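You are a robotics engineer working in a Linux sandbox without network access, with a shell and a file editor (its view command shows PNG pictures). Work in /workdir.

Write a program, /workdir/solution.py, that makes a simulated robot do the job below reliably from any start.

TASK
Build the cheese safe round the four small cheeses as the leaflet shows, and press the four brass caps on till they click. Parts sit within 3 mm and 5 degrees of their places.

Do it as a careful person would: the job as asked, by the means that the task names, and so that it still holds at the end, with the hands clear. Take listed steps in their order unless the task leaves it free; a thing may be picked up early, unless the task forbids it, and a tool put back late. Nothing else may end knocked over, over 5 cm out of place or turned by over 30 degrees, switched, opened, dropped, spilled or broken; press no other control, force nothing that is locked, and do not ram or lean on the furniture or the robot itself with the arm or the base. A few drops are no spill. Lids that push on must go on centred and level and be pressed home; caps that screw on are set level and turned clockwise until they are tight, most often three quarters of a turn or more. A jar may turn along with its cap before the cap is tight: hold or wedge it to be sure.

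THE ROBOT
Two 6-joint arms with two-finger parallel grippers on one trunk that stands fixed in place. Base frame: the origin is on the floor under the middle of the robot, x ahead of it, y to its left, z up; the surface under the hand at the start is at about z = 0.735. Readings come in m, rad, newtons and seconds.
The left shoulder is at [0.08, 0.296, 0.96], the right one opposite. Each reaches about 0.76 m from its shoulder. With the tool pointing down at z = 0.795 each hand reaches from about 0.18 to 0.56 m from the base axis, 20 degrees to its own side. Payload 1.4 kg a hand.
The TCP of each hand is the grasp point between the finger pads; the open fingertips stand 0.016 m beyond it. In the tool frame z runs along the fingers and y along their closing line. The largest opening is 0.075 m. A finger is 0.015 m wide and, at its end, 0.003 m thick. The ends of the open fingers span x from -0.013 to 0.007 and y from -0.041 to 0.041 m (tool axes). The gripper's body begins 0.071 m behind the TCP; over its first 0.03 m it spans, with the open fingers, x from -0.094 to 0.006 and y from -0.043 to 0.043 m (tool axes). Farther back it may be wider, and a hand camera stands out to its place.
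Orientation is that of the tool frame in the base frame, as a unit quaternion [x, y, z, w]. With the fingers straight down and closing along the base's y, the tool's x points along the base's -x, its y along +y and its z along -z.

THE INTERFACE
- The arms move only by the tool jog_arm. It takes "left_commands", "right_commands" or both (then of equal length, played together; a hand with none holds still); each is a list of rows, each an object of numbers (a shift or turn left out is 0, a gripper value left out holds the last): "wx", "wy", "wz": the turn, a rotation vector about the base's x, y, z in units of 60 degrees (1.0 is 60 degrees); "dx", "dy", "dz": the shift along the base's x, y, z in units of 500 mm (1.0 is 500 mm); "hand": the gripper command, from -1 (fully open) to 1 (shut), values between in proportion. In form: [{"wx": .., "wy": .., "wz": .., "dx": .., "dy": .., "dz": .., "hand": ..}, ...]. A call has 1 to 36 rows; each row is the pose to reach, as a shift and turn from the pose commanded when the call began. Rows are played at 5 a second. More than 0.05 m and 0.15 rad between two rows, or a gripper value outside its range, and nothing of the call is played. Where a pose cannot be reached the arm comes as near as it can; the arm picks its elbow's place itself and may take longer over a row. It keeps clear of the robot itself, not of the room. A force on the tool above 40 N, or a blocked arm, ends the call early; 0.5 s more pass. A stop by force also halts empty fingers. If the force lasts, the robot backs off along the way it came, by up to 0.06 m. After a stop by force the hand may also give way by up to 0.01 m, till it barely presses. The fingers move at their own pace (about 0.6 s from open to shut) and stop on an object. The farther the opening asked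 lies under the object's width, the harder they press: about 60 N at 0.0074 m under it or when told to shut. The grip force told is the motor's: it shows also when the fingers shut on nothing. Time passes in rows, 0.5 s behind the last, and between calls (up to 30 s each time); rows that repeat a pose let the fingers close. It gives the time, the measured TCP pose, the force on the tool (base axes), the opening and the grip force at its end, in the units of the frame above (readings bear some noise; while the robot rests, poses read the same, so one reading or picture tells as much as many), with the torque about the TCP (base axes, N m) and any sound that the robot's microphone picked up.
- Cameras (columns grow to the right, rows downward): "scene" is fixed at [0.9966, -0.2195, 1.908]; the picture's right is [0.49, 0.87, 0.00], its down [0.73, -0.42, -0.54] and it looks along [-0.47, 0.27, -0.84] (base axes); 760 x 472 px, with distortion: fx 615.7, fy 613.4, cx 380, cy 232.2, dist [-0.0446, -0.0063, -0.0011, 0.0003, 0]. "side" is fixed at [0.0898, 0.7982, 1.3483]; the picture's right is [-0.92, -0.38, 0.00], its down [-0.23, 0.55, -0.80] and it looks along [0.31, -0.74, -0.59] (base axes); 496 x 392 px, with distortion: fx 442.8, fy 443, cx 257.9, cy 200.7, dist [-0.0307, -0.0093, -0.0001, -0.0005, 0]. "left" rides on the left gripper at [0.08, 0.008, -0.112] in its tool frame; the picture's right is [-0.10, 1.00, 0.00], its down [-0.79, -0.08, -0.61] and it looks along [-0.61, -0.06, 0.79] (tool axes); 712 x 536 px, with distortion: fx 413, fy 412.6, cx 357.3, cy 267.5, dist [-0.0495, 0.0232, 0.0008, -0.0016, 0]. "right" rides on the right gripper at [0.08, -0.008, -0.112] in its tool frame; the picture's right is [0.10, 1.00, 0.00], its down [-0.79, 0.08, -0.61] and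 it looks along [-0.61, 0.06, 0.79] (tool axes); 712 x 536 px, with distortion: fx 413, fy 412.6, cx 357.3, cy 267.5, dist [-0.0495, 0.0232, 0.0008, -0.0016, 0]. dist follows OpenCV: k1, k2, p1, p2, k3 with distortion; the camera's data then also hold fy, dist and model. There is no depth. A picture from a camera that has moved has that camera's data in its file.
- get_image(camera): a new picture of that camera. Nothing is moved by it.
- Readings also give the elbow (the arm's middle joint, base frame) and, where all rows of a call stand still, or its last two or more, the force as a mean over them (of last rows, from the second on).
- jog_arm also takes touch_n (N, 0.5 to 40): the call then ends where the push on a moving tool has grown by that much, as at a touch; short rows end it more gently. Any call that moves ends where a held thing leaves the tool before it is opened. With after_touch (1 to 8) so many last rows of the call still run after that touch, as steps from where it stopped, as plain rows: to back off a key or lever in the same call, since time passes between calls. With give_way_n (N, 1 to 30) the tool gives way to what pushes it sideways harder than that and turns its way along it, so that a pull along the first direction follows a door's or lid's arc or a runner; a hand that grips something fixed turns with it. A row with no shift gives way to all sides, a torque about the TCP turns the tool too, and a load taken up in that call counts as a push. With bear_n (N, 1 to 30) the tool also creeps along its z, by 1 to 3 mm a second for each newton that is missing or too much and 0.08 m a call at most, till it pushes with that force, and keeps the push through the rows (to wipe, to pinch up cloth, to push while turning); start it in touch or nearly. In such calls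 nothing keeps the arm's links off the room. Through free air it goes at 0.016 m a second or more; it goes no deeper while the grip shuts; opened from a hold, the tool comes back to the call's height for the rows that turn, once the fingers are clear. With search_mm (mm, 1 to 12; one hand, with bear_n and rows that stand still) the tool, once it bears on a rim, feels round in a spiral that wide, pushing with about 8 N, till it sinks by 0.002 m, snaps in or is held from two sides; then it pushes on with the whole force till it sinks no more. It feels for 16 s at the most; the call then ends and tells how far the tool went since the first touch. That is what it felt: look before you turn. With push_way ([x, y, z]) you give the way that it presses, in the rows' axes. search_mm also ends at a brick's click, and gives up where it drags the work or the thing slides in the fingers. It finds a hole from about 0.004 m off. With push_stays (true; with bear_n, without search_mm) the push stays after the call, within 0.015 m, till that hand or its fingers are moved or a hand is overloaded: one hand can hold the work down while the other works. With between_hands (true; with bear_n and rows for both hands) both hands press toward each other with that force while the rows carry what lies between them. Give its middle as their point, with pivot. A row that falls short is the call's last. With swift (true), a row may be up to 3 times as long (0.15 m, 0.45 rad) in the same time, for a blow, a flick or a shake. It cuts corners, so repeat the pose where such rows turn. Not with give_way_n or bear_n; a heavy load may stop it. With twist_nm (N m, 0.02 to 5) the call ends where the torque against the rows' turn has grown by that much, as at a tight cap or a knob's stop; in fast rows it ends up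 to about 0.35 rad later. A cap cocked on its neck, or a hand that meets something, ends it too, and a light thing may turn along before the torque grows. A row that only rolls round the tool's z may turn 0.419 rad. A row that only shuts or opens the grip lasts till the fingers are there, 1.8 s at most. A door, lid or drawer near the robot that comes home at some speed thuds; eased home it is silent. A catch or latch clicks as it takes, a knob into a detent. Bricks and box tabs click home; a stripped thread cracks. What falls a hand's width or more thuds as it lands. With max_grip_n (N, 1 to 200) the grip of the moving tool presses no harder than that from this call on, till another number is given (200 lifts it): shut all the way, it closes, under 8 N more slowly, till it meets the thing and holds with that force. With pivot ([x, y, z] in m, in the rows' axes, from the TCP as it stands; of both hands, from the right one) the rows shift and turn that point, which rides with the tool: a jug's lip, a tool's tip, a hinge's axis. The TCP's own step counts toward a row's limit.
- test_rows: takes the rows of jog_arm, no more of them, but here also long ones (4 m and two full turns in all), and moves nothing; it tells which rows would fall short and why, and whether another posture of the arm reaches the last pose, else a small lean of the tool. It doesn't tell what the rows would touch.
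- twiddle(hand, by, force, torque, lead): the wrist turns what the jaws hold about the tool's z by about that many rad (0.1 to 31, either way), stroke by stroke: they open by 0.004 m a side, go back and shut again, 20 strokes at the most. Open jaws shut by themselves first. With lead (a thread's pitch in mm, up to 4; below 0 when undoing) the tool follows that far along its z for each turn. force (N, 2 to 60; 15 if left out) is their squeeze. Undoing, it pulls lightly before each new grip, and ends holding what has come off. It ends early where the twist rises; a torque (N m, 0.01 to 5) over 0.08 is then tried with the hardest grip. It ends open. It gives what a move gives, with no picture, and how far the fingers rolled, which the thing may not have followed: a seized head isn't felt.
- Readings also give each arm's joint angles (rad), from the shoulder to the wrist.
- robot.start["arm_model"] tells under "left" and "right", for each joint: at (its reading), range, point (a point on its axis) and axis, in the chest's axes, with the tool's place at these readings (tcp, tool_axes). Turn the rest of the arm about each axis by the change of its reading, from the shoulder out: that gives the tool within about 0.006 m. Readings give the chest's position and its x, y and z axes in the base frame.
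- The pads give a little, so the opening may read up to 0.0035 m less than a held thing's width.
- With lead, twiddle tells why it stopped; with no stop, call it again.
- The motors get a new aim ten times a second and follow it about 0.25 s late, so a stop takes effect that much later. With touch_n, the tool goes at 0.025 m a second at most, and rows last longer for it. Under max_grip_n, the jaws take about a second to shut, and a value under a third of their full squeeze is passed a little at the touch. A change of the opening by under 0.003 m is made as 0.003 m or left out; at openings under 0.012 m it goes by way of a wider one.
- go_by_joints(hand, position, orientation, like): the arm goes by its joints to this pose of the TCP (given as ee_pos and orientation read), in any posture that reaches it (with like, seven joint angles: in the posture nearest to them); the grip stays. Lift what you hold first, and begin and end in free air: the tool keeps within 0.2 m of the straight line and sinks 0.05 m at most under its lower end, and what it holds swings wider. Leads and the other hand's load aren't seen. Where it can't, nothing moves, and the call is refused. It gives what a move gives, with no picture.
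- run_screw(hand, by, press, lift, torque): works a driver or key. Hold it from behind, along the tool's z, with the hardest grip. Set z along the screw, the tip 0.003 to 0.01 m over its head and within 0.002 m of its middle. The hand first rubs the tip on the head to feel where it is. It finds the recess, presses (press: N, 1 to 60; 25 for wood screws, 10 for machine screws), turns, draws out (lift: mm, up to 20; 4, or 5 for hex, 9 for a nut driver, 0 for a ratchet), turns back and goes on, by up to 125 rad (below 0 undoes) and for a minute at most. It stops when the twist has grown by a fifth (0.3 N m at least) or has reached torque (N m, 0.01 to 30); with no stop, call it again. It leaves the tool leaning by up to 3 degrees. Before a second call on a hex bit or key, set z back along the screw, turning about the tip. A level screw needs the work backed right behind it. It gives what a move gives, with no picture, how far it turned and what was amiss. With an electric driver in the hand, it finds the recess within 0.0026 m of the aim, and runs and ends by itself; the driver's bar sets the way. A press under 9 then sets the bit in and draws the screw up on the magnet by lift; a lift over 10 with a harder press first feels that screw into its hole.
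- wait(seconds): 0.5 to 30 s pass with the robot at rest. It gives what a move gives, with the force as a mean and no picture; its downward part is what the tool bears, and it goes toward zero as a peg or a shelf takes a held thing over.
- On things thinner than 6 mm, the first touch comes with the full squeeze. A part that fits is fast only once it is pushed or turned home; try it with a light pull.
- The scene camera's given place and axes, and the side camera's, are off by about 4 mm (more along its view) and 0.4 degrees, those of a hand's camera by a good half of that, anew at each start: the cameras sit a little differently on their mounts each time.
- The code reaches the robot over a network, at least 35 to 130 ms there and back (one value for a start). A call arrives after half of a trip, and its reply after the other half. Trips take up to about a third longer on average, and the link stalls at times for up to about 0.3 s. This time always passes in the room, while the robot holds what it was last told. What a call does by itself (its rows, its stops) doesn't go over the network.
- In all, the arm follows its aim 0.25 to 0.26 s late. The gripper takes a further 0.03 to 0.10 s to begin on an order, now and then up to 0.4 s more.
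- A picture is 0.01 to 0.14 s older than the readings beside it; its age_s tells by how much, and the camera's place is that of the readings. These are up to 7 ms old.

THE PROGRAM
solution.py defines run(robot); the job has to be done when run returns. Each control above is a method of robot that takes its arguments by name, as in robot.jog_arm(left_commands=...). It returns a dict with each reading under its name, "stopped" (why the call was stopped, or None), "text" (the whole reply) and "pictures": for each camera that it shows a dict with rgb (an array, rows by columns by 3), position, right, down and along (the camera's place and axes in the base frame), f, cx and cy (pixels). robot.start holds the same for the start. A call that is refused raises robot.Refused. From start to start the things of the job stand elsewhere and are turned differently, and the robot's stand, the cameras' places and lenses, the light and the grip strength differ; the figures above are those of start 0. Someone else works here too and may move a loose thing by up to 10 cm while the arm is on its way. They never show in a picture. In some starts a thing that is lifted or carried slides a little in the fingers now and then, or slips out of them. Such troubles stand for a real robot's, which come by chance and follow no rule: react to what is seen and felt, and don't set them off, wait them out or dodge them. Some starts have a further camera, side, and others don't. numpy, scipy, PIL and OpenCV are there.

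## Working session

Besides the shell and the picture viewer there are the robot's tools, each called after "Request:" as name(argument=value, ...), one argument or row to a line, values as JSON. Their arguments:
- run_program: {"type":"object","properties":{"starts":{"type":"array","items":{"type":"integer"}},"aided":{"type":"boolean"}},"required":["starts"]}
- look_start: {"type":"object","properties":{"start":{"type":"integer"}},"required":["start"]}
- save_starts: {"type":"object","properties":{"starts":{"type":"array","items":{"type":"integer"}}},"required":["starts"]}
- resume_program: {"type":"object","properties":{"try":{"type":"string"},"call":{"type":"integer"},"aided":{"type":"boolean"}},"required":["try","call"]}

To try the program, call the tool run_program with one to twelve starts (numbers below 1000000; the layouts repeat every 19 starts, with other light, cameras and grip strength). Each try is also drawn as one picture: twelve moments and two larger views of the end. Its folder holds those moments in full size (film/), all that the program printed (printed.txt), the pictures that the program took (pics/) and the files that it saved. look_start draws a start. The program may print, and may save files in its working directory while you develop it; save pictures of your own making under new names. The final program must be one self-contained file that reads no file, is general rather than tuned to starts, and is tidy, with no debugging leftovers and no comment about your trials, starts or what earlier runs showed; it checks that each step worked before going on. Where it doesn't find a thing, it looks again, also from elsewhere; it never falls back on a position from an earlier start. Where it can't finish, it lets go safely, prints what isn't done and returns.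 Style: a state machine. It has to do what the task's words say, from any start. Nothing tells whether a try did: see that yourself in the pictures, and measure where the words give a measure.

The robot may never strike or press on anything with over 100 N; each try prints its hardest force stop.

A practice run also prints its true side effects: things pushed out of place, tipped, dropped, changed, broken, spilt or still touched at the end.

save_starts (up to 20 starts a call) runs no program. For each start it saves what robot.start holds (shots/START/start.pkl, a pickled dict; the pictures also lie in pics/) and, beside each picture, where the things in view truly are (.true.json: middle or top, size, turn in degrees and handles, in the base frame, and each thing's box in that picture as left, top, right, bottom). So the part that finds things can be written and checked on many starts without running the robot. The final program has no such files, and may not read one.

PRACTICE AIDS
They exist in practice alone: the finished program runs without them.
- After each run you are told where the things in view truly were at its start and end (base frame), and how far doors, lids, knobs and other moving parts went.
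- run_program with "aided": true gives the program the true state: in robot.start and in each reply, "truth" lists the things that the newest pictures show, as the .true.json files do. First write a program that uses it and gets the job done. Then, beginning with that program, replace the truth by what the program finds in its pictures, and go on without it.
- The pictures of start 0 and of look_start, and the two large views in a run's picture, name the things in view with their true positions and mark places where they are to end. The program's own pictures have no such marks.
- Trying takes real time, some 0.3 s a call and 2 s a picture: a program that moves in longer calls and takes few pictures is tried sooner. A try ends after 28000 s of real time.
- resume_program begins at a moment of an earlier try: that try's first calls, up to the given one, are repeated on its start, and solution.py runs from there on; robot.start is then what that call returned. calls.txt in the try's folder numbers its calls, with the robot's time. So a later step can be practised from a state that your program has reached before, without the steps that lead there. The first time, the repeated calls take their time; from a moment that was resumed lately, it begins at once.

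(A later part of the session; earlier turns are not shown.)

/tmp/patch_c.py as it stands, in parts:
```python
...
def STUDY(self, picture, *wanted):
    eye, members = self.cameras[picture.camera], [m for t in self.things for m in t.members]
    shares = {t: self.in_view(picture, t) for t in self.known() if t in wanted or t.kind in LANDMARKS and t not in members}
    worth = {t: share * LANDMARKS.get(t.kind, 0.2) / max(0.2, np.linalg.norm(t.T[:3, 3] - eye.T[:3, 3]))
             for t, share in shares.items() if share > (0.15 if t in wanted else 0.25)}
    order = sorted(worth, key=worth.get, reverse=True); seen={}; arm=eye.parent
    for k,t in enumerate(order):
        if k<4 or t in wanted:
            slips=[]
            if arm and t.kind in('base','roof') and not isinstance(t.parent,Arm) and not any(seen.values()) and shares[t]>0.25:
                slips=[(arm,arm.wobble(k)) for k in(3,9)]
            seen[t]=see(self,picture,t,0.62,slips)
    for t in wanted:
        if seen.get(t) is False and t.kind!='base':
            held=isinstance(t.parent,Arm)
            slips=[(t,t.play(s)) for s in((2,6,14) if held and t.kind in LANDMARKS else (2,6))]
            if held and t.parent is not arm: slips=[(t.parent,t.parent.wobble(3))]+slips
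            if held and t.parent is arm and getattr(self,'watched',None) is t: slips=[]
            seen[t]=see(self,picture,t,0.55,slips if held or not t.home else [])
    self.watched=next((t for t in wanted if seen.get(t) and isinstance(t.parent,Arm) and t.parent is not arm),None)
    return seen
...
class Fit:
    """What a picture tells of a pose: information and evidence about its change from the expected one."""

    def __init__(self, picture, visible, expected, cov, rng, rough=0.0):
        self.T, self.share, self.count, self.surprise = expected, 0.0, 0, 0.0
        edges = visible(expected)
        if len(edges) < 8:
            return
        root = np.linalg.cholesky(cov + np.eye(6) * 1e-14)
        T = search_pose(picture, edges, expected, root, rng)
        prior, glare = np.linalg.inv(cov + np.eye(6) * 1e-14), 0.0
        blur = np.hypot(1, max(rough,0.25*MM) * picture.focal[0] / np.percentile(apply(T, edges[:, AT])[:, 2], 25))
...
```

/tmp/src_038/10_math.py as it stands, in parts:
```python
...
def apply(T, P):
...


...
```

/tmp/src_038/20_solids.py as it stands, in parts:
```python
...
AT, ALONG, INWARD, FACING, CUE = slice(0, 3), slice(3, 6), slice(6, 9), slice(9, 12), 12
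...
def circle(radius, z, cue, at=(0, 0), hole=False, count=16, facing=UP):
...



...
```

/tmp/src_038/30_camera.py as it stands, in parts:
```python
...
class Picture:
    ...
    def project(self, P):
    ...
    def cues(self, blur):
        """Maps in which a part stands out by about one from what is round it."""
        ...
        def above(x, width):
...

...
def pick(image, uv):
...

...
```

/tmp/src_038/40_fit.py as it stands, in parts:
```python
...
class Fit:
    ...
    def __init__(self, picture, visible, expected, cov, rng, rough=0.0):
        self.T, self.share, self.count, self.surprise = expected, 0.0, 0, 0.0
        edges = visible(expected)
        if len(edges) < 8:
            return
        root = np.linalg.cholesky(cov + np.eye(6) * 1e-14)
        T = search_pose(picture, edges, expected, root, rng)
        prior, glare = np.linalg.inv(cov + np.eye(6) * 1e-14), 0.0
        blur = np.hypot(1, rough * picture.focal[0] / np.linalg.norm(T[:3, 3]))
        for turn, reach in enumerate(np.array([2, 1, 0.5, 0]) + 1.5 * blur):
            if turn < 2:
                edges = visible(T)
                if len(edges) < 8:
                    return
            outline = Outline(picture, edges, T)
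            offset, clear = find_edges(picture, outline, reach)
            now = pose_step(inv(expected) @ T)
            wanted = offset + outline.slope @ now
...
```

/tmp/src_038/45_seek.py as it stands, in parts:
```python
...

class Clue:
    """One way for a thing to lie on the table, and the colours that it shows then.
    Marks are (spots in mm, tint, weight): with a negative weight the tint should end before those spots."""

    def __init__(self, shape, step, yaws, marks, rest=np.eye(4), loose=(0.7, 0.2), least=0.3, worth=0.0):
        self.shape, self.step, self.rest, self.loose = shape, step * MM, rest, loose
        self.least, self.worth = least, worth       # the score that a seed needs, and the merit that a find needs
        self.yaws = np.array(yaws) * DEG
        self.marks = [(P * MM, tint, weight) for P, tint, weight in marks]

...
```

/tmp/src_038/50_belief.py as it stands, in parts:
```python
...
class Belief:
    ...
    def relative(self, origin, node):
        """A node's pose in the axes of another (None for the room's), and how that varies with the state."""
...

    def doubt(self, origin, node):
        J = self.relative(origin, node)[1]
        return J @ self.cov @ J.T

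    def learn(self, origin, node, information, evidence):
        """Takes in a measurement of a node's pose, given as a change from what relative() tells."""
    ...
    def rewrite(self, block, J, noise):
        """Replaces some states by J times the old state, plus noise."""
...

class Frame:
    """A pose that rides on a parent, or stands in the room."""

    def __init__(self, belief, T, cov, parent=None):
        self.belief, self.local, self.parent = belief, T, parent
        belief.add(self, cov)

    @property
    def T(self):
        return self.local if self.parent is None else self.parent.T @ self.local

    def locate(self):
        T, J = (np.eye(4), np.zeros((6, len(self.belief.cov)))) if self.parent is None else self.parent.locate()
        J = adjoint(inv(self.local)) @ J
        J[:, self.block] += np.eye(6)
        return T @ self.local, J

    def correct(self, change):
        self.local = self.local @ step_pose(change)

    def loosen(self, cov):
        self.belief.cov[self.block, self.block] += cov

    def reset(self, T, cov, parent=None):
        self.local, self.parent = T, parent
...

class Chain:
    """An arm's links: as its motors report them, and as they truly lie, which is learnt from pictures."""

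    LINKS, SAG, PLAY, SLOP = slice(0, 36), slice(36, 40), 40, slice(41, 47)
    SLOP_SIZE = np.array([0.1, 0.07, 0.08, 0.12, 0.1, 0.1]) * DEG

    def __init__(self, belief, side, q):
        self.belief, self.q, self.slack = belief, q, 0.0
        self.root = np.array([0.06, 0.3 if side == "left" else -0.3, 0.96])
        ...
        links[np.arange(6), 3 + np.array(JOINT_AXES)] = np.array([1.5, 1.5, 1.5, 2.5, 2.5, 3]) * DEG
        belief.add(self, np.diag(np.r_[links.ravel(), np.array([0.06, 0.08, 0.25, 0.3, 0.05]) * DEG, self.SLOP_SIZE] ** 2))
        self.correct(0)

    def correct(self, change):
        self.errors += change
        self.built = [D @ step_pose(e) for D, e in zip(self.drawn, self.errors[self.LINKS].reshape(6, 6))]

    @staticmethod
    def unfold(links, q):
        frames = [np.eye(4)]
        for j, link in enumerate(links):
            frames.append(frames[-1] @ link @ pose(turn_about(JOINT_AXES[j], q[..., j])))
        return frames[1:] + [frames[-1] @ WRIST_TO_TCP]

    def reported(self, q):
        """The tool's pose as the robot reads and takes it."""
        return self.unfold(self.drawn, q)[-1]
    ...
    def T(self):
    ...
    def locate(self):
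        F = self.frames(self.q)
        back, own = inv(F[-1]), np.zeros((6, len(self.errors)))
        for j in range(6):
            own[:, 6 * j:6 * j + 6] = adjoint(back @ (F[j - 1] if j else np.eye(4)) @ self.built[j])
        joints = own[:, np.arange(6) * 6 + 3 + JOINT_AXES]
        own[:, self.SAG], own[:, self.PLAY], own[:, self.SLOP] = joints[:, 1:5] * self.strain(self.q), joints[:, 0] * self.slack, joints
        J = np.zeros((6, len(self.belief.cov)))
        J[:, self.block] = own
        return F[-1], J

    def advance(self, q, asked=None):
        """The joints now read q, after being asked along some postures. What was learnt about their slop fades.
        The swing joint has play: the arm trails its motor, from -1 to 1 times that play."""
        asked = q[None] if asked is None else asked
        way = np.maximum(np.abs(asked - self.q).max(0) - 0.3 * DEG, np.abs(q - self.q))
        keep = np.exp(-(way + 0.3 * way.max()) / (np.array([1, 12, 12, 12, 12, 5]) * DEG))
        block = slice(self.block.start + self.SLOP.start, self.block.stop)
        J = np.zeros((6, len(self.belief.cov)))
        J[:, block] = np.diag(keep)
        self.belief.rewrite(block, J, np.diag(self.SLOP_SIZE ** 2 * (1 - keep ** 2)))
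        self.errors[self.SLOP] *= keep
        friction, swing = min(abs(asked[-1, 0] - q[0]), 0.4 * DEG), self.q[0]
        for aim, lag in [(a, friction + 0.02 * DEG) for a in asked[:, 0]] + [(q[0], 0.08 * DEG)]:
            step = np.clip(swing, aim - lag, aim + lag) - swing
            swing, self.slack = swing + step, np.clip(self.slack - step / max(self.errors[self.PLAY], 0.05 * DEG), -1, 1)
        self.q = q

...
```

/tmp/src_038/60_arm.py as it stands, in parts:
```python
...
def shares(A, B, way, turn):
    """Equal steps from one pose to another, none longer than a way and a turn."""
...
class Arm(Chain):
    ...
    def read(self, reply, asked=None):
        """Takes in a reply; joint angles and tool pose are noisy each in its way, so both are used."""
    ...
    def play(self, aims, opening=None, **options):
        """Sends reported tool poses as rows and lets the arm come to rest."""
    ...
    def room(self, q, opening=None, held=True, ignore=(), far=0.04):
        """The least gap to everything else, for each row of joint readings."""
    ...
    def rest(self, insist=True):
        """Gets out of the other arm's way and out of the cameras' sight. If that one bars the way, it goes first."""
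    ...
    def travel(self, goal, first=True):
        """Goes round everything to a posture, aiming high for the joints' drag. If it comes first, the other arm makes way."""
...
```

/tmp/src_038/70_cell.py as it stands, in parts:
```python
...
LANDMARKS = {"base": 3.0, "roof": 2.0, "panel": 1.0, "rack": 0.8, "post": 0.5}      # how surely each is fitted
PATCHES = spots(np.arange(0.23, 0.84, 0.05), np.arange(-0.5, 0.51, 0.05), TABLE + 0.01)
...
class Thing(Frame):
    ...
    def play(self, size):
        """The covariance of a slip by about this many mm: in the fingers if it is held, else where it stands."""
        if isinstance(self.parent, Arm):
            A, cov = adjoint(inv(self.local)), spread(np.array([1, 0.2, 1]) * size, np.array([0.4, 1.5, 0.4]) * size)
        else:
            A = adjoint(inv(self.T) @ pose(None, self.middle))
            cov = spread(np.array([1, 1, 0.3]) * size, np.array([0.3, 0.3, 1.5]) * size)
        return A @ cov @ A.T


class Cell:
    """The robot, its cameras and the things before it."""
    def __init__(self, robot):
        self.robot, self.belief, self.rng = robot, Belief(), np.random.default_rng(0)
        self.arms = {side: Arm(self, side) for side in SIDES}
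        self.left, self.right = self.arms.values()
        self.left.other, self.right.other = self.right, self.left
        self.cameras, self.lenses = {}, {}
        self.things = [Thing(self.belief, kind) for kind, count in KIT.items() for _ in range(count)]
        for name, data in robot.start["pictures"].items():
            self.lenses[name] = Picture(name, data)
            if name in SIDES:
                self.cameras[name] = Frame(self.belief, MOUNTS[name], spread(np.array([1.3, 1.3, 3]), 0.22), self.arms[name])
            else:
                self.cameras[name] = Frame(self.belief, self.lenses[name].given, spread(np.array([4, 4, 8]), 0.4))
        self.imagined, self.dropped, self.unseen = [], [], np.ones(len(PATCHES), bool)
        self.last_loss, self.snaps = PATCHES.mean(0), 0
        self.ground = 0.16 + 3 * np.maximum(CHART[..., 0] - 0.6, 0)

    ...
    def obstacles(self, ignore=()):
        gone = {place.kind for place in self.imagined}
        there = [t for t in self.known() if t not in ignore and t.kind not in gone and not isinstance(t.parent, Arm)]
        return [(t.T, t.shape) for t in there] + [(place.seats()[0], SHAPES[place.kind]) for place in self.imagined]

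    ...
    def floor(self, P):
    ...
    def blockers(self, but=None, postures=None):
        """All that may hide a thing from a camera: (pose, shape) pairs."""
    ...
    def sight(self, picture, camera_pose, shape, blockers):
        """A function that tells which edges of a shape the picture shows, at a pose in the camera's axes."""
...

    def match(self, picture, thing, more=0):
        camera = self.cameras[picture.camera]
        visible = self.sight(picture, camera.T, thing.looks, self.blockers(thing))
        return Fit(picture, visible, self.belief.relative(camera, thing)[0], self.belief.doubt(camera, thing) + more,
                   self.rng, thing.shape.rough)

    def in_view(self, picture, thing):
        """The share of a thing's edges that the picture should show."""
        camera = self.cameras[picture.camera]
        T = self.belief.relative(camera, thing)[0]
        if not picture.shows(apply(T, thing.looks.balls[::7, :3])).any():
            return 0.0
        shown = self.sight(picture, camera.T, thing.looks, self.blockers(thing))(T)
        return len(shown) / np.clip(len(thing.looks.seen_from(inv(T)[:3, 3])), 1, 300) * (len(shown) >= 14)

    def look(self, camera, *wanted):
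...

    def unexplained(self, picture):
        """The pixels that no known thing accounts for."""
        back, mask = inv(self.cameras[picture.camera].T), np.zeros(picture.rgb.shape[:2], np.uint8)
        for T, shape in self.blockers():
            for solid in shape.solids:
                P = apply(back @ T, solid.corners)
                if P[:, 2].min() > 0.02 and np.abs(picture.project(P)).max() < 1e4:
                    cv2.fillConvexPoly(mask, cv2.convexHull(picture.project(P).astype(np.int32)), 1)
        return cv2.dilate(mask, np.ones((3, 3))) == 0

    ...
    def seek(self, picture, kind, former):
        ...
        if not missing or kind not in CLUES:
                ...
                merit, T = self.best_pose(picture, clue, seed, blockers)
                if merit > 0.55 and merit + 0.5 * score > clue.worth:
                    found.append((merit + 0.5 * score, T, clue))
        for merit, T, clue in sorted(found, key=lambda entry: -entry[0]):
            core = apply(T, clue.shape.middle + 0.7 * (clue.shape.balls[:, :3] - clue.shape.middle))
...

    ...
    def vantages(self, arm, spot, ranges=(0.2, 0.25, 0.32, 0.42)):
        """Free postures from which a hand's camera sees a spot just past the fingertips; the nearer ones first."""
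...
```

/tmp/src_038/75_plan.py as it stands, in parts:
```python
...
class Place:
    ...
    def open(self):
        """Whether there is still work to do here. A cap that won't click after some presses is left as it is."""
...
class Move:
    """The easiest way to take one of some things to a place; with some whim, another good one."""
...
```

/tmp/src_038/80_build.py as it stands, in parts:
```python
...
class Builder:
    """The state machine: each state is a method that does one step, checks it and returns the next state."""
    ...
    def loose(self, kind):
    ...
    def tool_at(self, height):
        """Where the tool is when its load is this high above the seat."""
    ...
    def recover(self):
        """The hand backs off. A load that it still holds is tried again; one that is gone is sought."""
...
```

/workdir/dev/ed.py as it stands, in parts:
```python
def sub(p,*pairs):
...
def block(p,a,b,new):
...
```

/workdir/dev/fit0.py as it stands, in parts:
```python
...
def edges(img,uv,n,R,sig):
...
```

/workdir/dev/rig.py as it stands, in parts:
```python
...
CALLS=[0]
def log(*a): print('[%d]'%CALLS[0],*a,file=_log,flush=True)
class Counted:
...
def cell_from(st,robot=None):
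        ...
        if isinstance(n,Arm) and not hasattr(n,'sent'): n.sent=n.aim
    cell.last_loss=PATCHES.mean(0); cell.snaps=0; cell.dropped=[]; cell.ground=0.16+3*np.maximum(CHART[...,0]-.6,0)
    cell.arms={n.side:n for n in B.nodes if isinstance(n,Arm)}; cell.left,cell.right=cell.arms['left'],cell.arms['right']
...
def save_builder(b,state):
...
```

```bash
cd /workdir; cat >> /tmp/cf.py <<'EOF'
def g(d,mask):
    R=d['C'].reshape(5,24,3)[:4]; R2=np.stack([(R[...,1]-R[...,0])/.3,(.3*R[...,0]+.7*R[...,1]-R[...,2])/.35],-1)
    st=np.linalg.norm(R2-np.roll(R2,1,1),axis=2)
    return np.median(st)
print('--')
for S in(real,fake): print(np.percentile([g(d,0) for d in S],[1,5,25,50,75,90,97,99]))
for a,b in((2,.08),(3,.08),(3,.1),(4,.1)):
    sc=lambda d:d['merit']+.5*d['score']-a*max(0,g(d,0)-b)
    best={}
    for d in real: k=(d['run'],d['c'],round(d['m'][0]*20),round(d['m'][1]*20)); best[k]=max(best.get(k,-9),sc(d))
    print(a,b,'real lost',sum(v<=.75 for v in best.values()),len(best),'fake kept',sum(sc(d)>.75 for d in fake),[(k[0][-2:],k[1],k[2]/20,k[3]/20) for k,v in best.items() if v<=.75])
print([(d['run'][-2:],d['c'],d['cam'],d['m'][:2].round(2).tolist(),round(float(sc(d)),2)) for d in fake if sc(d)>.75])
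EOF
python3 /tmp/cf.py | sed -n '/^--/,$p'
```

```text
--
[0.038 0.045 0.061 0.078 0.101 0.134 0.206 0.296]
[0.116 0.132 0.247 0.337 0.505 0.627 0.763 0.881]
2 0.08 real lost 6 372 fake kept 32 [('75', 16, 0.25, -0.2), ('75', 732, 0.25, 0.4), ('59', 37, 0.55, -0.05), ('69', 23, 0.6, -0.2), ('69', 29, 0.6, -0.1), ('69', 32, 0.5, -0.25)]
3 0.08 real lost 9 372 fake kept 25 [('75', 16, 0.25, -0.2), ('75', 732, 0.25, 0.4), ('59', 37, 0.55, -0.05), ('60', 546, 0.45, -0.15), ('64', 1052, 0.4, 0.2), ('69', 23, 0.6, -0.2), ('69', 29, 0.6, -0.1), ('69', 29, 0.6, -0.05), ('69', 32, 0.5, -0.25)]
3 0.1 real lost 8 372 fake kept 28 [('75', 16, 0.25, -0.2), ('75', 732, 0.25, 0.4), ('59', 37, 0.55, -0.05), ('60', 546, 0.45, -0.15), ('64', 1052, 0.4, 0.2), ('69', 23, 0.6, -0.2), ('69', 29, 0.6, -0.1), ('69', 32, 0.5, -0.25)]
4 0.1 real lost 13 372 fake kept 23 [('75', 16, 0.25, -0.2), ('75', 732, 0.25, 0.4), ('59', 37, 0.55, -0.05), ('60', 546, 0.45, -0.15), ('64', 1052, 0.4, 0.2), ('66', 19, 0.55, -0.05), ('69', 23, 0.6, -0.25), ('69', 23, 0.6, -0.2), ('69', 29, 0.6, -0.25), ('69', 29, 0.6, -0.1), ('69', 29, 0.6, -0.05), ('69', 32, 0.5, -0.25), ('74', 654, 0.6, -0.05)]
[('75', 628, 'left', [0.74, 0.45], 0.86), ('75', 644, 'left', [0.71, 0.48], 0.8), ('75', 670, 'left', [0.73, 0.44], 0.84), ('75', 699, 'left', [0.73, 0.45], 0.95), ('75', 701, 'left', [0.71, 0.44], 0.86), ('75', 742, 'left', [0.4, 0.44], 0.77), ('75', 742, 'left', [0.38, 0.44], 0.84), ('75', 810, 'left', [0.23, 0.54], 0.94), ('60', 6, 'side', [0.25, -0.44], 0.8), ('65', 746, 'right', [0.77, 0.48], 0.98), ('65', 746, 'right', [0.8, 0.55], 1.02), ('65', 746, 'right', [0.8, 0.54], 0.97), ('65', 751, 'right', [0.77, 0.5], 0.96), ('65', 751, 'right', [0.74, 0.42], 1.01), ('65', 751, 'right', [0.78, 0.49], 1.0), ('65', 753, 'right',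 [0.77, 0.5], 1.07), ('65', 753, 'right', [0.77, 0.49], 0.97), ('65', 753, 'right', [0.78, 0.51], 0.84), ('69', 6, 'side', [0.43, 0.44], 0.9), ('69', 14, 'left', [0.2, 0.12], 0.77), ('69', 14, 'left', [0.21, 0.07], 0.81), ('71', 10, 'right', [0.79, 0.55], 0.82), ('74', 5, 'side', [0.34, 0.43], 0.85)]
```

```bash
cd /workdir; cat /tmp/cmp.txt | tail -14 | cut -c1-110; ps aux | grep chain.py | head -2 | cut -c100-170; sed -n 1,168p src/20_solids.py
```

```text
old 12 runs  cpu/look 0.20
  cheese n107 xy mean 0.80 p50 0.64 p90 1.14 p97 1.54 max 10.9 >2mm 1 | z p90 1.3 | yaw p90 0.0
  post   n 36 xy mean 0.79 p50 0.66 p90 1.38 p97 1.66 max 2.1 >2mm 1 | z p90 1.6 | yaw p90 1.5
  panel  n291 xy mean 1.88 p50 1.30 p90 3.80 p97 6.18 max 11.9 >2mm 93 | z p90 1.7 | yaw p90 0.9
  roof   n 20 xy mean 0.98 p50 0.96 p90 1.49 p97 1.84 max 2.2 >2mm 1 | z p90 2.1 | yaw p90 0.3
  cap    n 18 xy mean 0.79 p50 0.76 p90 1.18 p97 1.30 max 1.3 >2mm 0 | z p90 1.1 | yaw p90 0.0
b 12 runs  cpu/look 0.18
  cheese n107 xy mean 0.66 p50 0.61 p90 1.08 p97 1.32 max 1.6 >2mm 0 | z p90 1.1 | yaw p90 0.0
  post   n 36 xy mean 0.78 p50 0.74 p90 1.14 p97 1.34 max 2.2 >2mm 1 | z p90 1.6 | yaw p90 1.6
  panel  n291 xy mean 1.20 p50 0.91 p90 2.02 p97 3.78 max 14.6 >2mm 31 | z p90 1.0 | yaw p90 0.7
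  roof   n 20 xy mean 0.65 p50 0.66 p90 1.00 p97 1.05 max 1.1 >2mm 0 | z p90 1.8 | yaw p90 0.4
  cap    n 18 xy mean 0.71 p50 0.59 p90 1.21 p97 1.41 max 1.5 >2mm 0 | z p90 1.1 | yaw p90 0.0

# ---------------------------------------------------------------- solids and edges

class Solid:
    """A convex body, kept as its corners and the planes of its faces."""

    def __init__(self, corners):
        self.corners = np.asarray(corners, float)
        planes = np.unique(np.round(ConvexHull(self.corners).equations, 6), axis=0)
        self.normals, self.offsets = planes[:, :3], planes[:, 3]
        self.middle = (self.corners.min(0) + self.corners.max(0)) / 2
        self.radius = np.linalg.norm(self.corners - self.middle, axis=1).max()

    def gap(self, P):
        """How far points lie outside (never more than truly); negative inside."""
        return (P @ self.normals.T + self.offsets).max(-1)

    def hides(self, eye, P, margin):
        """Which points have this body, grown by margin, between them and the eye."""
        start = self.normals @ eye + self.offsets - margin
        rate = (P - eye) @ self.normals.T
        t = -start / np.where(np.abs(rate) < 1e-12, 1e-12, rate)
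        enter = np.where(rate < 0, t, 0).max(1)
        return enter < np.minimum(np.where(rate >= 0, t, 1).min(1), 1)


def box(x, y, z):
    """A block from three ranges in mm; a single number is a half width about zero."""
    ranges = [(-v, v) if np.isscalar(v) else v for v in (x, y, z)]
    return Solid(np.array(list(itertools.product(*ranges))) * MM)


def drum(*rings, at=(0, 0), sides=12):
    """A turned body from (radius, height) pairs in mm."""
    a = np.arange(sides) * 2 * np.pi / sides
    return Solid(np.array([(at[0] + r * np.cos(t), at[1] + r * np.sin(t), z) for r, z in rings for t in a]) * MM)


# An edge sample is one row: its place, the edge's direction, the way into the face that it bounds,
# that face's normal (zero for an outline that is seen from all round) and the cue that it shows in.
AT, ALONG, INWARD, FACING, CUE = slice(0, 3), slice(3, 6), slice(6, 9), slice(9, 12), 12
WHITE, GREEN, LIGHT, BRASS, DARK, ANY, GLOSSY, SHINY = range(8)     # the last two: green and brass that glare may wash out


def samples(P, along, inward, facing, cue):
    P = np.atleast_2d(P)
    parts = [np.broadcast_to(v, P.shape) for v in (P, unit(along), unit(inward), facing)]
    return np.c_[np.hstack(parts), np.full(len(P), cue)]


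def line(a, b, inward, facing, cue, pitch=5.0):
    """Samples along a straight edge, given in mm."""
    a, b = np.array(a, float), np.array(b, float)
    length = np.linalg.norm(b - a)
    end = min(0.25, 2.0 / length)
    t = np.linspace(end, 1 - end, max(2, int(length / pitch)))[:, None]
    return samples((a + (b - a) * t) * MM, b - a, inward, facing, cue)


CORNERS = np.array([(1, 1), (-1, 1), (-1, -1), (1, -1)])


def oblong(half_x, half_y, z, cue, at=(0, 0), hole=False, pitch=5.0):
    """Samples round a level rectangle that faces up, or round a hole in such a face."""
    K = np.c_[CORNERS * (half_x, half_y) + at, np.full(4, z)]
    return np.vstack([line(a, b, np.cross(UP, b - a) * (-1 if hole else 1), UP, cue, pitch)
                      for a, b in zip(K, np.roll(K, -1, 0))])


def circle(radius, z, cue, at=(0, 0), hole=False, count=16, facing=UP):
    a = (np.arange(count) + 0.5) * 2 * np.pi / count
    out = np.c_[np.cos(a), np.sin(a), 0 * a]
    return samples((out * radius + (*at, z)) * MM, np.cross(UP, out), out if hole else -out, facing, cue)



def rim(solid, eye, cue, pitch=4.0):
    """Samples along the outline that a convex body shows to an eye."""
    view = unit(solid.middle - eye)
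    across = unit(np.cross(view, np.eye(3)[np.abs(view).argmin()]))
    rays = solid.corners - eye
    flat = rays @ np.c_[across, np.cross(view, across)] / np.maximum(rays @ view, 1e-3)[:, None]
    K = solid.corners[cv2.convexHull((flat * 1000).astype(np.float32), returnPoints=False).ravel()]
    sides = np.roll(K, -1, 0) - K
    ends = np.r_[0, np.cumsum(np.linalg.norm(sides, axis=1))]
    s = np.linspace(0, ends[-1], max(36, int(ends[-1] / (pitch * MM))), endpoint=False) + 0.7 * MM
    k = np.minimum(np.searchsorted(ends, s, side="right") - 1, len(K) - 1)
    P = K[k] + unit(sides[k]) * (s - ends[k])[:, None]
    return samples(P, sides[k], solid.middle - P, (0, 0, 0), cue)


class Shape:
    """A part's look: solids that take up room and hide things, fixed edges, and bodies seen by their outline.
    An edge shows in green only where none of the painted solids lies behind it."""

    def __init__(self, solids, edges=(), rims=(), rough=0.0, painted=()):
        self.solids, self.rims, self.rough, self.painted = solids, rims, rough * MM, painted
        self.edges = np.vstack([np.zeros((0, 13)), *edges])
        corners = np.vstack([s.corners for s in solids])
        self.low, self.high = corners.min(0), corners.max(0)
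        self.middle, self.radius = (self.low + self.high) / 2, np.linalg.norm(self.high - self.low) / 2

    def hides(self, eye, P, margin):
        return np.any([s.hides(eye, P, margin) for s in self.solids], 0)

    def seen_from(self, eye):
        """The edges that an eye, given in the part's axes, could see if nothing else were there."""
        facing = self.edges[:, FACING]
        front = ((unit(eye - self.edges[:, AT]) * facing).sum(1) > 0.12) | ~facing.any(1)

        def backed(E, solids):
            behind = eye + (E[:, AT] - 0.5 * MM * E[:, INWARD] - eye) * 3
            return np.any([np.zeros(len(E), bool)] + [s.hides(eye, behind, 0) for s in solids], 0)

        E = np.vstack([self.edges[front]] + [rim(solid, eye, cue) for solid, cue in self.rims])
        E[backed(E, self.painted), CUE] = ANY
        return E[~self.hides(eye, E[:, AT], -0.3 * MM)]

    def gap(self, P, far):
        """How far points lie outside; beyond far, a rough answer is enough."""
        gap = np.linalg.norm(np.maximum(np.maximum(self.low - P, P - self.high), 0), axis=-1)
        near = gap < far
        if near.any():
            exact = np.min([s.gap(P[near]) for s in self.solids], 0)
            gap[near] = np.where(gap[near] > 0, np.maximum(gap[near], exact), exact)
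        return gap

    def balls(self):
        """Points all over its surface, as balls of no size."""
        grids = [np.linspace(a, b, int((b - a) / 0.012) + 2) for a, b in zip(self.low, self.high)]
        P = np.array(list(itertools.product(*grids)))
        gap = self.gap(P, 1)
        P = np.vstack([P[(gap < 1e-4) & (gap > -0.006)]] + [s.corners[::1 + len(s.corners) // 24] for s in self.solids])
        return np.c_[P, np.zeros(len(P))]


def placed(T, balls):
    P = apply(T, balls[:, :3])
    return np.concatenate([P, np.broadcast_to(balls[:, 3:], P.shape[:-1] + (1,))], -1)


def clearance(balls, obstacles, far=0.04):
    """For each set of balls, the least gap to the (pose, shape) obstacles, told up to far."""
    P, radius = balls[..., :3], balls[..., 3]
    low, high = (P - radius[..., None]).min(1), (P + radius[..., None]).max(1)
    least = np.full(len(balls), far)
    for T, shape in obstacles:
        middle, half = apply(T, shape.middle), np.abs(T[:3, :3]) @ (shape.high - shape.low) / 2 + far
        near = np.all((low < middle + half) & (high > middle - half), 1)
        if near.any():
            gap = shape.gap(apply(inv(T), P[near]), far + radius[near]) - radius[near]
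            least[near] = np.minimum(least[near], gap.min(1))
    return least


def hidden(blockers, P, margin=1.5 * MM):
    """Which points, given in a camera's axes, lie behind a blocker; each comes with the camera's pose in its axes."""
    out = np.zeros(len(P), bool)
    rays, ranges = unit(P), np.linalg.norm(P, axis=1)
    for T, shape in blockers:
        middle = apply(inv(T), shape.middle)
        nearest = rays * np.clip(rays @ middle, 0, ranges)[:, None]
        near = ~out & (np.linalg.norm(nearest - middle, axis=1) < shape.radius + margin)
        if near.any():
            short = P[near] - rays[near] * 2.5 * margin
            out[near] = shape.hides(T[:3, 3], apply(T, short), margin if shape.hides(T[:3, 3], T[None, :3, 3], margin)[0] == 0 else 0)
    return out
```

```bash
cd /workdir; python3 - <<'EOF'
exec(open('dev/ed.py').read())
sub('45_seek.py',('''class Clue:
''','''def clutter(picture, eye, spot):
    """Nought if the table round a spot is plain; more if its colours change, as in a pattern on the floor."""
    rings = np.array([circle(r, 0, ANY, count=24)[:, AT] for r in (18, 23, 28, 34)]) + (*spot[:2], TABLE)
    colours = np.stack([pick(picture.cues(0)[cue], picture.project(apply(inv(eye), rings))) for cue in (GREEN, BRASS)])
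    return max(0.0, np.median(np.linalg.norm(colours - np.roll(colours, 1, -1), axis=0)) - 0.1)


class Clue:
'''))
sub('70_cell.py',('''                if merit > 0.55 and merit + 0.5 * score > clue.worth:
                    found.append((merit + 0.5 * score, T, clue))
''','''                score -= 6 * clutter(picture, eye, apply(T, clue.shape.middle)) * (kind == "cap")
                if merit > 0.55 and merit + 0.5 * score > clue.worth:
                    found.append((merit + 0.5 * score, T, clue))
'''))
EOF
grep -n "" runs/038_start71/log.txt | sed -n '/\[41[0-9]\] == grasp/,+22p' | cut -c1-220 | head -40; sed -n 415,426p runs/038_start71/calls.txt | cut -c1-160; tail -7 /tmp/cmp.txt
```

```text
549:[414] == grasp
550:[416] look left 0.0s panel2 n53 s0.97 x1 d0.5,0.4,-0.1 r0.1
551:[419] grasp miss [-0.69  0.6  -0.24] opening 11.2 50.3
552:[421] look left 0.1s panel2 n38 s0.98 x0 d-0.2,-0.5,0.1 r0.5
553:[421] in hand [ 1.05  0.31 -0.34  0.4  -0.02 -0.33]
554:[421] == reconsider
555:[421] reconsider Place [0.43 0.22 0.77] 1 0.0
556:[421] == carry
557:[422] TROUBLE stopped in row 4 (left hand): the held thing left the tool; the commanded pose is now the measured one
558:[422] == recover
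559:[424] == survey
560:[426] look left 0.1s base0 n531 s0.86 x10 d-2.0,-1.2,-1.5 r0.3
561:[426] == survey
562:[428] look left 0.1s base0 n297 s0.80 x6 d-1.2,0.4,-1.4 r0.2
563:[428] == survey
564:[430] look left 0.1s base0 n501 s0.86 x4 d-1.2,-1.4,-0.5 r0.2
565:[430] == survey
566:[432] look left 0.1s 
567:[432] == survey
568:[434] look left 0.1s base0 n155 s0.85 x7 d-2.8,-1.5,-2.3 r0.5
569:[434] == survey
570:[436] look left 0.0s 
571:[436] == survey
415 811.6 s jog_arm
416 811.7 s get_image
417 814.0 s jog_arm
418 816.2 s jog_arm
419 817.6 s jog_arm
420 819.6 s jog_arm
421 819.7 s get_image
422 821.2 s jog_arm
423 822.1 s go_by_joints
424 823.5 s jog_arm
425 828.8 s jog_arm
426 828.9 s get_image
  cap    n 18 xy mean 0.71 p50 0.59 p90 1.21 p97 1.41 max 1.5 >2mm 0 | z p90 1.1 | yaw p90 0.0
c 12 runs  cpu/look 0.19
  cheese n107 xy mean 0.66 p50 0.60 p90 1.04 p97 1.36 max 1.7 >2mm 0 | z p90 1.1 | yaw p90 0.0
  post   n 36 xy mean 0.76 p50 0.71 p90 1.24 p97 1.30 max 2.0 >2mm 0 | z p90 1.6 | yaw p90 1.7
  panel  n291 xy mean 1.12 p50 0.89 p90 1.92 p97 3.65 max 13.1 >2mm 26 | z p90 1.0 | yaw p90 0.8
  roof   n 20 xy mean 0.62 p50 0.62 p90 0.93 p97 1.05 max 1.1 >2mm 0 | z p90 1.7 | yaw p90 0.4
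  cap    n 18 xy mean 0.62 p50 0.50 p90 1.01 p97 1.19 max 1.3 >2mm 0 | z p90 1.0 | yaw p90 0.0
```

```bash
cd /workdir; sleep 200; tail -6 /tmp/cmp.txt; ps aux | grep chain.py | head -2 | cut -c100-170; grep -n "match\|\.see(" dev/*.py | cut -c1-140 | head -20
```

```text
c 12 runs  cpu/look 0.19
  cheese n107 xy mean 0.66 p50 0.60 p90 1.04 p97 1.36 max 1.7 >2mm 0 | z p90 1.1 | yaw p90 0.0
  post   n 36 xy mean 0.76 p50 0.71 p90 1.24 p97 1.30 max 2.0 >2mm 0 | z p90 1.6 | yaw p90 1.7
  panel  n291 xy mean 1.12 p50 0.89 p90 1.92 p97 3.65 max 13.1 >2mm 26 | z p90 1.0 | yaw p90 0.8
  roof   n 20 xy mean 0.62 p50 0.62 p90 0.93 p97 1.05 max 1.1 >2mm 0 | z p90 1.7 | yaw p90 0.4
  cap    n 18 xy mean 0.62 p50 0.50 p90 1.01 p97 1.19 max 1.3 >2mm 0 | z p90 1.0 | yaw p90 0.0
dev/det.py:14:        for t in cell.known('base','roof'): cell.see(pic,t)
dev/edges.py:48:            g=_match(cell,pic,arm.held,spread(2,.7))
dev/rig.py:52:_snap,_match,_study=Cell.shoot,Cell.match,Cell.study
dev/rig.py:58:def match(cell,pic,t,more=0):
dev/rig.py:59:    f=_match(cell,pic,t,more); FITS.append((t,f,pose_step(inv(cell.belief.relative(cell.cameras[pic.camera],t)[0])@f.T)*U)); r
dev/rig.py:68:Cell.shoot=Cell.snap=snap; Cell.match,Cell.study=match,study
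dev/t4.py:9:        if not cell.see(pic,cell.known('base')[0]): continue
dev/t4.py:11:            if cell.in_view(pic,t)>.4: cell.see(pic,t)
dev/t4.py:14:            f=cell.match(pic,t)
dev/t4.py:16:                R=np.linalg.norm(cell.belief.relative(eye,t)[0][:3,3]); g=cell.match(pic,t,spread(5,3))
```

```bash
cd /workdir; cat > dev/droptest.py <<'EOF'
exec(open('/workdir/dev/rig.py').read())
def run(robot):
    cell=Cell(Counted(robot)); b=Builder(cell); rng=np.random.default_rng(int(abs(robot.start['left_ee_pos'][0]*1e6+robot.start['pictures']['scene']['f']*100)))
    class Stop(Exception): pass
    def until(state,name):
        for _ in range(60):
            if state.__name__==name: return True
            log('==',state.__name__)
            try: state=state()
            except Trouble as e: log('TROUBLE',e); b.retries+=1; state=b.recover
            if state is None or state.__name__=='choose' and name!='choose': return False
    until(b.begin,'choose')
    for kind in (('post','panel'),('panel','post'))[rng.integers(2)]:
        place=b.steps[2 if kind=='post' else 3][rng.integers(4)]; m=Move(cell,b.loose(kind),place,whim=1.0)
        if not np.isfinite(m.cost): continue
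        b.move,b.arm,b.thing,b.how=m,m.arm,m.thing,m.how; b.resume=b.choose
        if not until(b.reach,'carry'): continue
        arm=b.arm; play=arm.play
        def dropping(aims,**kw):
            k=int(len(aims)*rng.uniform(.05,.75))+1; play(aims[:k]); log('DROP',kind,b.thing.middle); play(aims[k:k+2] or aims[-1:],b.how.width+.012)
        goal=arm.above(b.tool_at(place.entry),HOVER); arm.play=dropping
        try: arm.travel(goal)
        except Trouble as e: log(e)
        del arm.play
        arm.opening=0.0; save_builder(b,b.recover); n=CALLS[0]; b.recover()
        for a in cell.arms.values():
            with contextlib.suppress(Trouble): a.rest()
        for name in cell.lenses:
            if name not in SIDES: cell.look(name)
            if name=='scene': tr=cell.truth or []
        odd=[u for u in tr if kind in u['name'] and u['tilt']>3]
        print(kind,'call',n,'from',cell.last_loss.round(3),[(u['centre'],u['tilt'],u['yaw']) for u in odd])
        for u in odd[:1]:
            for a in (cell.left,cell.right,cell.left):
                V=cell.vantages(a,np.array(u['centre']),(.3,.36))
                for q in V[rng.permutation(len(V))][:4]:
                    try: a.travel(q); cell.look(a.side); break
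                    except Trouble: pass
EOF
sleep 120; tail -6 /tmp/cmp.txt
```

```text
d 12 runs  cpu/look 0.20
  cheese n107 xy mean 0.76 p50 0.61 p90 1.05 p97 1.53 max 6.9 >2mm 2 | z p90 1.2 | yaw p90 0.0
  post   n 36 xy mean 0.76 p50 0.74 p90 1.13 p97 1.30 max 1.9 >2mm 0 | z p90 1.6 | yaw p90 1.4
  panel  n291 xy mean 1.14 p50 0.92 p90 1.87 p97 3.21 max 13.7 >2mm 24 | z p90 1.0 | yaw p90 0.7
  roof   n 20 xy mean 0.65 p50 0.66 p90 1.00 p97 1.05 max 1.1 >2mm 0 | z p90 1.8 | yaw p90 0.4
  cap    n 18 xy mean 0.64 p50 0.55 p90 1.05 p97 1.19 max 1.3 >2mm 0 | z p90 1.1 | yaw p90 0.0
```

```bash
cd /workdir; cat /tmp/patch_c.py | head -22 | tail -16; python3 - <<'EOF'
exec(open('dev/ed.py').read())
sub('40_fit.py',('''        blur = np.hypot(1, rough * picture.focal[0] / np.linalg.norm(T[:3, 3]))
''','''        blur = np.hypot(1, rough * picture.focal[0] / np.percentile(apply(T, edges[:, AT])[:, 2], 25))
'''),('def __init__(self, picture, visible, expected, cov, rng, rough=0.0):','def __init__(self, picture, visible, expected, cov, rng, rough=0.25 * MM):'))
sub('20_solids.py',('rims=(), rough=0.0, painted=()):','rims=(), rough=0.25, painted=()):'))
sub('50_belief.py',('''    def doubt(self, origin, node):
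        J = self.relative(origin, node)[1]
        return J @ self.cov @ J.T
''','''    def doubt(self, origin, node, slips=()):
        """The covariance of a relative pose; larger by some (node, covariance) slips, if these are supposed."""
        J = self.relative(origin, node)[1]
        return J @ self.cov @ J.T + sum(J[:, other.slack_states] @ cov @ J[:, other.slack_states].T for other, cov in slips)
''' .replace('slack_states','give')),
('''class Frame:
    """A pose that rides on a parent, or stands in the room."""
''','''class Node:
    """A part of the filter's state. Its last six entries are those that may give way at any time."""

    @property
    def give(self):
        return slice(self.block.stop - 6, self.block.stop)

    def loosen(self, cov):
        self.belief.cov[self.give, self.give] += cov


class Frame(Node):
    """A pose that rides on a parent, or stands in the room."""
'''),
('''    def loosen(self, cov):
        self.belief.cov[self.block, self.block] += cov

''',''),
('class Chain:','class Chain(Node):'),
('''        block = slice(self.block.start + self.SLOP.start, self.block.stop)
        J = np.zeros((6, len(self.belief.cov)))
        J[:, block] = np.diag(keep)
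        self.belief.rewrite(block, J, np.diag(self.SLOP_SIZE ** 2 * (1 - keep ** 2)))
''','''        J = np.zeros((6, len(self.belief.cov)))
        J[:, self.give] = np.diag(keep)
        self.belief.rewrite(self.give, J, np.diag(self.SLOP_SIZE ** 2 * (1 - keep ** 2)))
'''),
('''    @staticmethod
    def unfold(''','''    def wobble(self, times):
        """A slip of the joints, so many times their usual slop."""
        return self, np.diag((times * self.SLOP_SIZE) ** 2)

    @staticmethod
    def unfold('''))
block('70_cell.py','    def match(self','    def in_view(','''    def match(self, picture, thing, slips=()):
        camera = self.cameras[picture.camera]
        visible = self.sight(picture, camera.T, thing.looks, self.blockers(thing))
        return Fit(picture, visible, self.belief.relative(camera, thing)[0], self.belief.doubt(camera, thing, slips),
                   self.rng, thing.shape.rough)

''')
block('70_cell.py','        order = sorted(worth','    def unexplained(','''        seen, arm = {}, eye.parent
        for k, t in enumerate(sorted(worth, key=worth.get, reverse=True)):
            if k < 4 or t in wanted:
                first = arm and t.kind in ("base", "roof") and not t.holder and not any(seen.values()) and shares[t] > 0.25
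                seen[t] = self.see(picture, t, 0.62, [arm.wobble(3), arm.wobble(9)] if first else [])
        for t in wanted:
            if seen.get(t) is False and t.kind != "base":
                seen[t] = self.see(picture, t, 0.55, self.excuses(t, arm))
        self.watched = [t for t in wanted if seen.get(t) and t.holder not in (None, arm)]
        return seen

    def excuses(self, thing, arm):
        """The slips that may be why the camera on an arm doesn't find a thing where it should be."""
        slips = [(thing, thing.play(size)) for size in ((2, 6, 14) if thing.holder and thing.kind in LANDMARKS else (2, 6))]
        if not thing.holder:
            return [] if thing.home else slips
        if thing.holder is not arm:
            return [thing.holder.wobble(3)] + slips
        return [] if thing in self.watched else slips

    def see(self, picture, thing, least, slips=()):
        """Fits one thing and learns from it. One of some slips is believed if it fits much better with that."""
        def merit(fit):
            return fit.share * (fit.surprise < 30)

        fit, (node, more) = self.match(picture, thing), (thing, 0)
        for slip in slips:
            other = self.match(picture, thing, [slip]) if merit(fit) < 0.8 else fit
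            if merit(other) > max(0.66, merit(fit) + 0.12):
                fit, (node, more) = other, slip
        if merit(fit) > least:
            node.loosen(more)
            self.belief.learn(self.cameras[picture.camera], thing, fit.information, fit.evidence)
        return bool(merit(fit) > least)

''')
sub('70_cell.py',('''    @property
    def middle(self):
''','''    @property
    def holder(self):
        return self.parent if isinstance(self.parent, Arm) else None

    @property
    def middle(self):
'''),('        if isinstance(self.parent, Arm):\n            A, cov','        if self.holder:\n            A, cov'),
('t.kind not in gone and not isinstance(t.parent, Arm)]','t.kind not in gone and not t.holder]'),
('''        self.imagined, self.dropped, self.unseen = [], [], np.ones(len(PATCHES), bool)
''','''        self.imagined, self.dropped, self.watched, self.unseen = [], [], [], np.ones(len(PATCHES), bool)
'''))
import re
s=open('src/70_cell.py').read(); s=s.replace('.holder','.hand').replace('def holder(self)','def hand(self)'); open('src/70_cell.py','w').write(s)
sub('/workdir/dev/rig.py',('def match(cell,pic,t,more=0):','def match(cell,pic,t,more=()):'),('cell.dropped=[];','cell.dropped=[]; cell.watched=[];'))
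EOF
grep -n "\.hand\b" src/*.py | cut -c1-150; cat dev/chain.py | cut -c1-260
```

```text
def STUDY(self, picture, *wanted):
    eye, members = self.cameras[picture.camera], [m for t in self.things for m in t.members]
    shares = {t: self.in_view(picture, t) for t in self.known() if t in wanted or t.kind in LANDMARKS and t not in members}
    worth = {t: share * LANDMARKS.get(t.kind, 0.2) / max(0.2, np.linalg.norm(t.T[:3, 3] - eye.T[:3, 3]))
             for t, share in shares.items() if share > (0.15 if t in wanted else 0.25)}
    order = sorted(worth, key=worth.get, reverse=True); seen={}; arm=eye.parent
    for k,t in enumerate(order):
        if k<4 or t in wanted:
            slips=[]
            if arm and t.kind in('base','roof') and not isinstance(t.parent,Arm) and not any(seen.values()) and shares[t]>0.25:
                slips=[(arm,arm.wobble(k)) for k in(3,9)]
            seen[t]=see(self,picture,t,0.62,slips)
    for t in wanted:
        if seen.get(t) is False and t.kind!='base':
            held=isinstance(t.parent,Arm)
            slips=[(t,t.play(s)) for s in((2,6,14) if held and t.kind in LANDMARKS else (2,6))]
src/70_cell.py:39:        if self.hand:
src/70_cell.py:81:        there = [t for t in self.known() if t not in ignore and t.kind not in gone and not t.hand]
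src/70_cell.py:166:                first = arm and t.kind in ("base", "roof") and not t.hand and not any(seen.values()) and shares[t] > 0.25
src/70_cell.py:171:        self.watched = [t for t in wanted if seen.get(t) and t.hand not in (None, arm)]
src/70_cell.py:176:        slips = [(thing, thing.play(size)) for size in ((2, 6, 14) if thing.hand and thing.kind in LANDMARKS else (2, 6))]
src/70_cell.py:177:        if not thing.hand:
src/70_cell.py:179:        if thing.hand is not arm:
src/70_cell.py:180:            return [thing.hand.wobble(3)] + slips
# chain.py TAG RUN.. : replays the filter over a run's pictures with the present sources; saves the errors
import sys; TAG=sys.argv[1]; RUNS=sys.argv[2:]
exec(open('/workdir/dev/rig.py').read())
if os.path.exists('/tmp/patch_%s.py'%TAG): exec(open('/tmp/patch_%s.py'%TAG).read())
Cell.study=globals().get('STUDY',_study)
def go(run):
    d='/workdir/runs/'+run; files=sorted(glob.glob(d+'/[bs]0*.pkl')+glob.glob(d+'/[bs]1*.pkl'),key=lambda f:(int(f[-8:-4]),f[-9]=='b'))
    LOG=open('/tmp/chlog_%s_%s.txt'%(TAG,run),'w'); C=None; out=[]; ex=None; fresh=False
    for f in files:
        n=int(f[-8:-4])
        if n>MOST: break
        st=pickle.load(open(f,'rb'))
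        if f[-9]=='b':
            ex=st['extra']; fresh=True
            if C is None and ex['state']=='overview': C=cell_from(st)
            continue
        if C is None: continue
        state=ex['state']; nodes=st['nodes']; cov=st['cov']; m=ex['move']
        for k,(c,o) in enumerate(nodes):
            t=C.belief.nodes[k]
            if c=='Arm':
                if np.abs(o['q']-t.q).max()>0.1*DEG: t.advance(o['q'],np.array([o['q']+0.6*SHAKE,o['q']]))
                t.q,t.slack,t.opening=o['q'],o['slack'],o['opening']; t.held=o['held'] and C.belief.nodes[o['held'][1]]
        for k,(c,o) in enumerate(nodes):
            t=C.belief.nodes[k]
            if c!='Thing': continue
            par=o['parent'] and C.belief.nodes[o['parent'][1]]; own=cov[o['block'],o['block']]
            if o['known']:
                if isinstance(par,Arm) and t.parent is not par:
                    t.reset(o['local'].copy(),own.copy(),par)
                elif not t.known or par is not t.parent or o['home']!=t.home and t.kind in('post','panel') or not o['sure'] or apart(o['local'],t.local)[0]>0.03:
                    t.reset(o['local'].copy(),own.copy()*(1 if par else 2),par)
            t.known,t.sure,t.home,t.shape=o['known'],o['sure'],o['home'],ALLSHAPES[o['shape']]
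        for k,(c,o) in enumerate(nodes):
            t=C.belief.nodes[k]
            if c=='Thing' and [C.belief.nodes[i] for i in o['members']]!=t.members: t.carry([C.belief.nodes[i] for i in o['members']])
        data=dict(st['extra']['data']); data['rgb']=cv2.imdecode(data['rgb'],1); pic=Picture(st['extra']['cam'],data)
        wanted=(); thing=ex['now'][1] is not None and C.things[ex['now'][1]]
        if state in('carry','lower','slot_in','press_home','inspect') and isinstance(m['place'],int):
            base=C.known('base')[0]; steps=places(base); P=sum(steps,[]); P[0].thing=C.known('rack')[0] if thing.kind!='rack' else None
            place=P[m['place']]; wanted=(thing,place.carrier.thing)
            if fresh and state in('carry','press_home'): thing.loosen(thing.play(.5 if state=='carry' else 1))
        elif state in('reach','grasp'): wanted=(thing,)
        fresh=False; FITS.clear(); t0=time.process_time(); seen=C.study(pic,*wanted); cpu=time.process_time()-t0
        print(n,state,pic.camera,' | '.join('%s%s n%d s%.2f x%.0f d%.1f r%.1f'%('' if seen.get(t) else '!',name_of(C,t),f.count,f.share,f.surprise,np.linalg.norm(d[:3]),np.linalg.norm(d[3:])) for t,f,d in FITS),file=LOG)
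        if len(wanted)==2 and state in('carry','lower','slot_in'):
            C.truth=st['extra']['truth']; b=SimpleNamespace(cell=C,thing=thing,seat=lambda:place.seats()[m['turn']]); e=true_error(b).split()
            if e: print('     ',*e,file=LOG); out.append((run,n,state,thing.kind,pic.camera==m['arm'],*map(float,e[1:4]),float(e[5]),bool(seen.get(thing)),cpu))
    return out
MOST=760
for run in RUNS: pickle.dump(go(run),open('/tmp/chain_%s_%s.pkl'%(TAG,run),'wb'))
```

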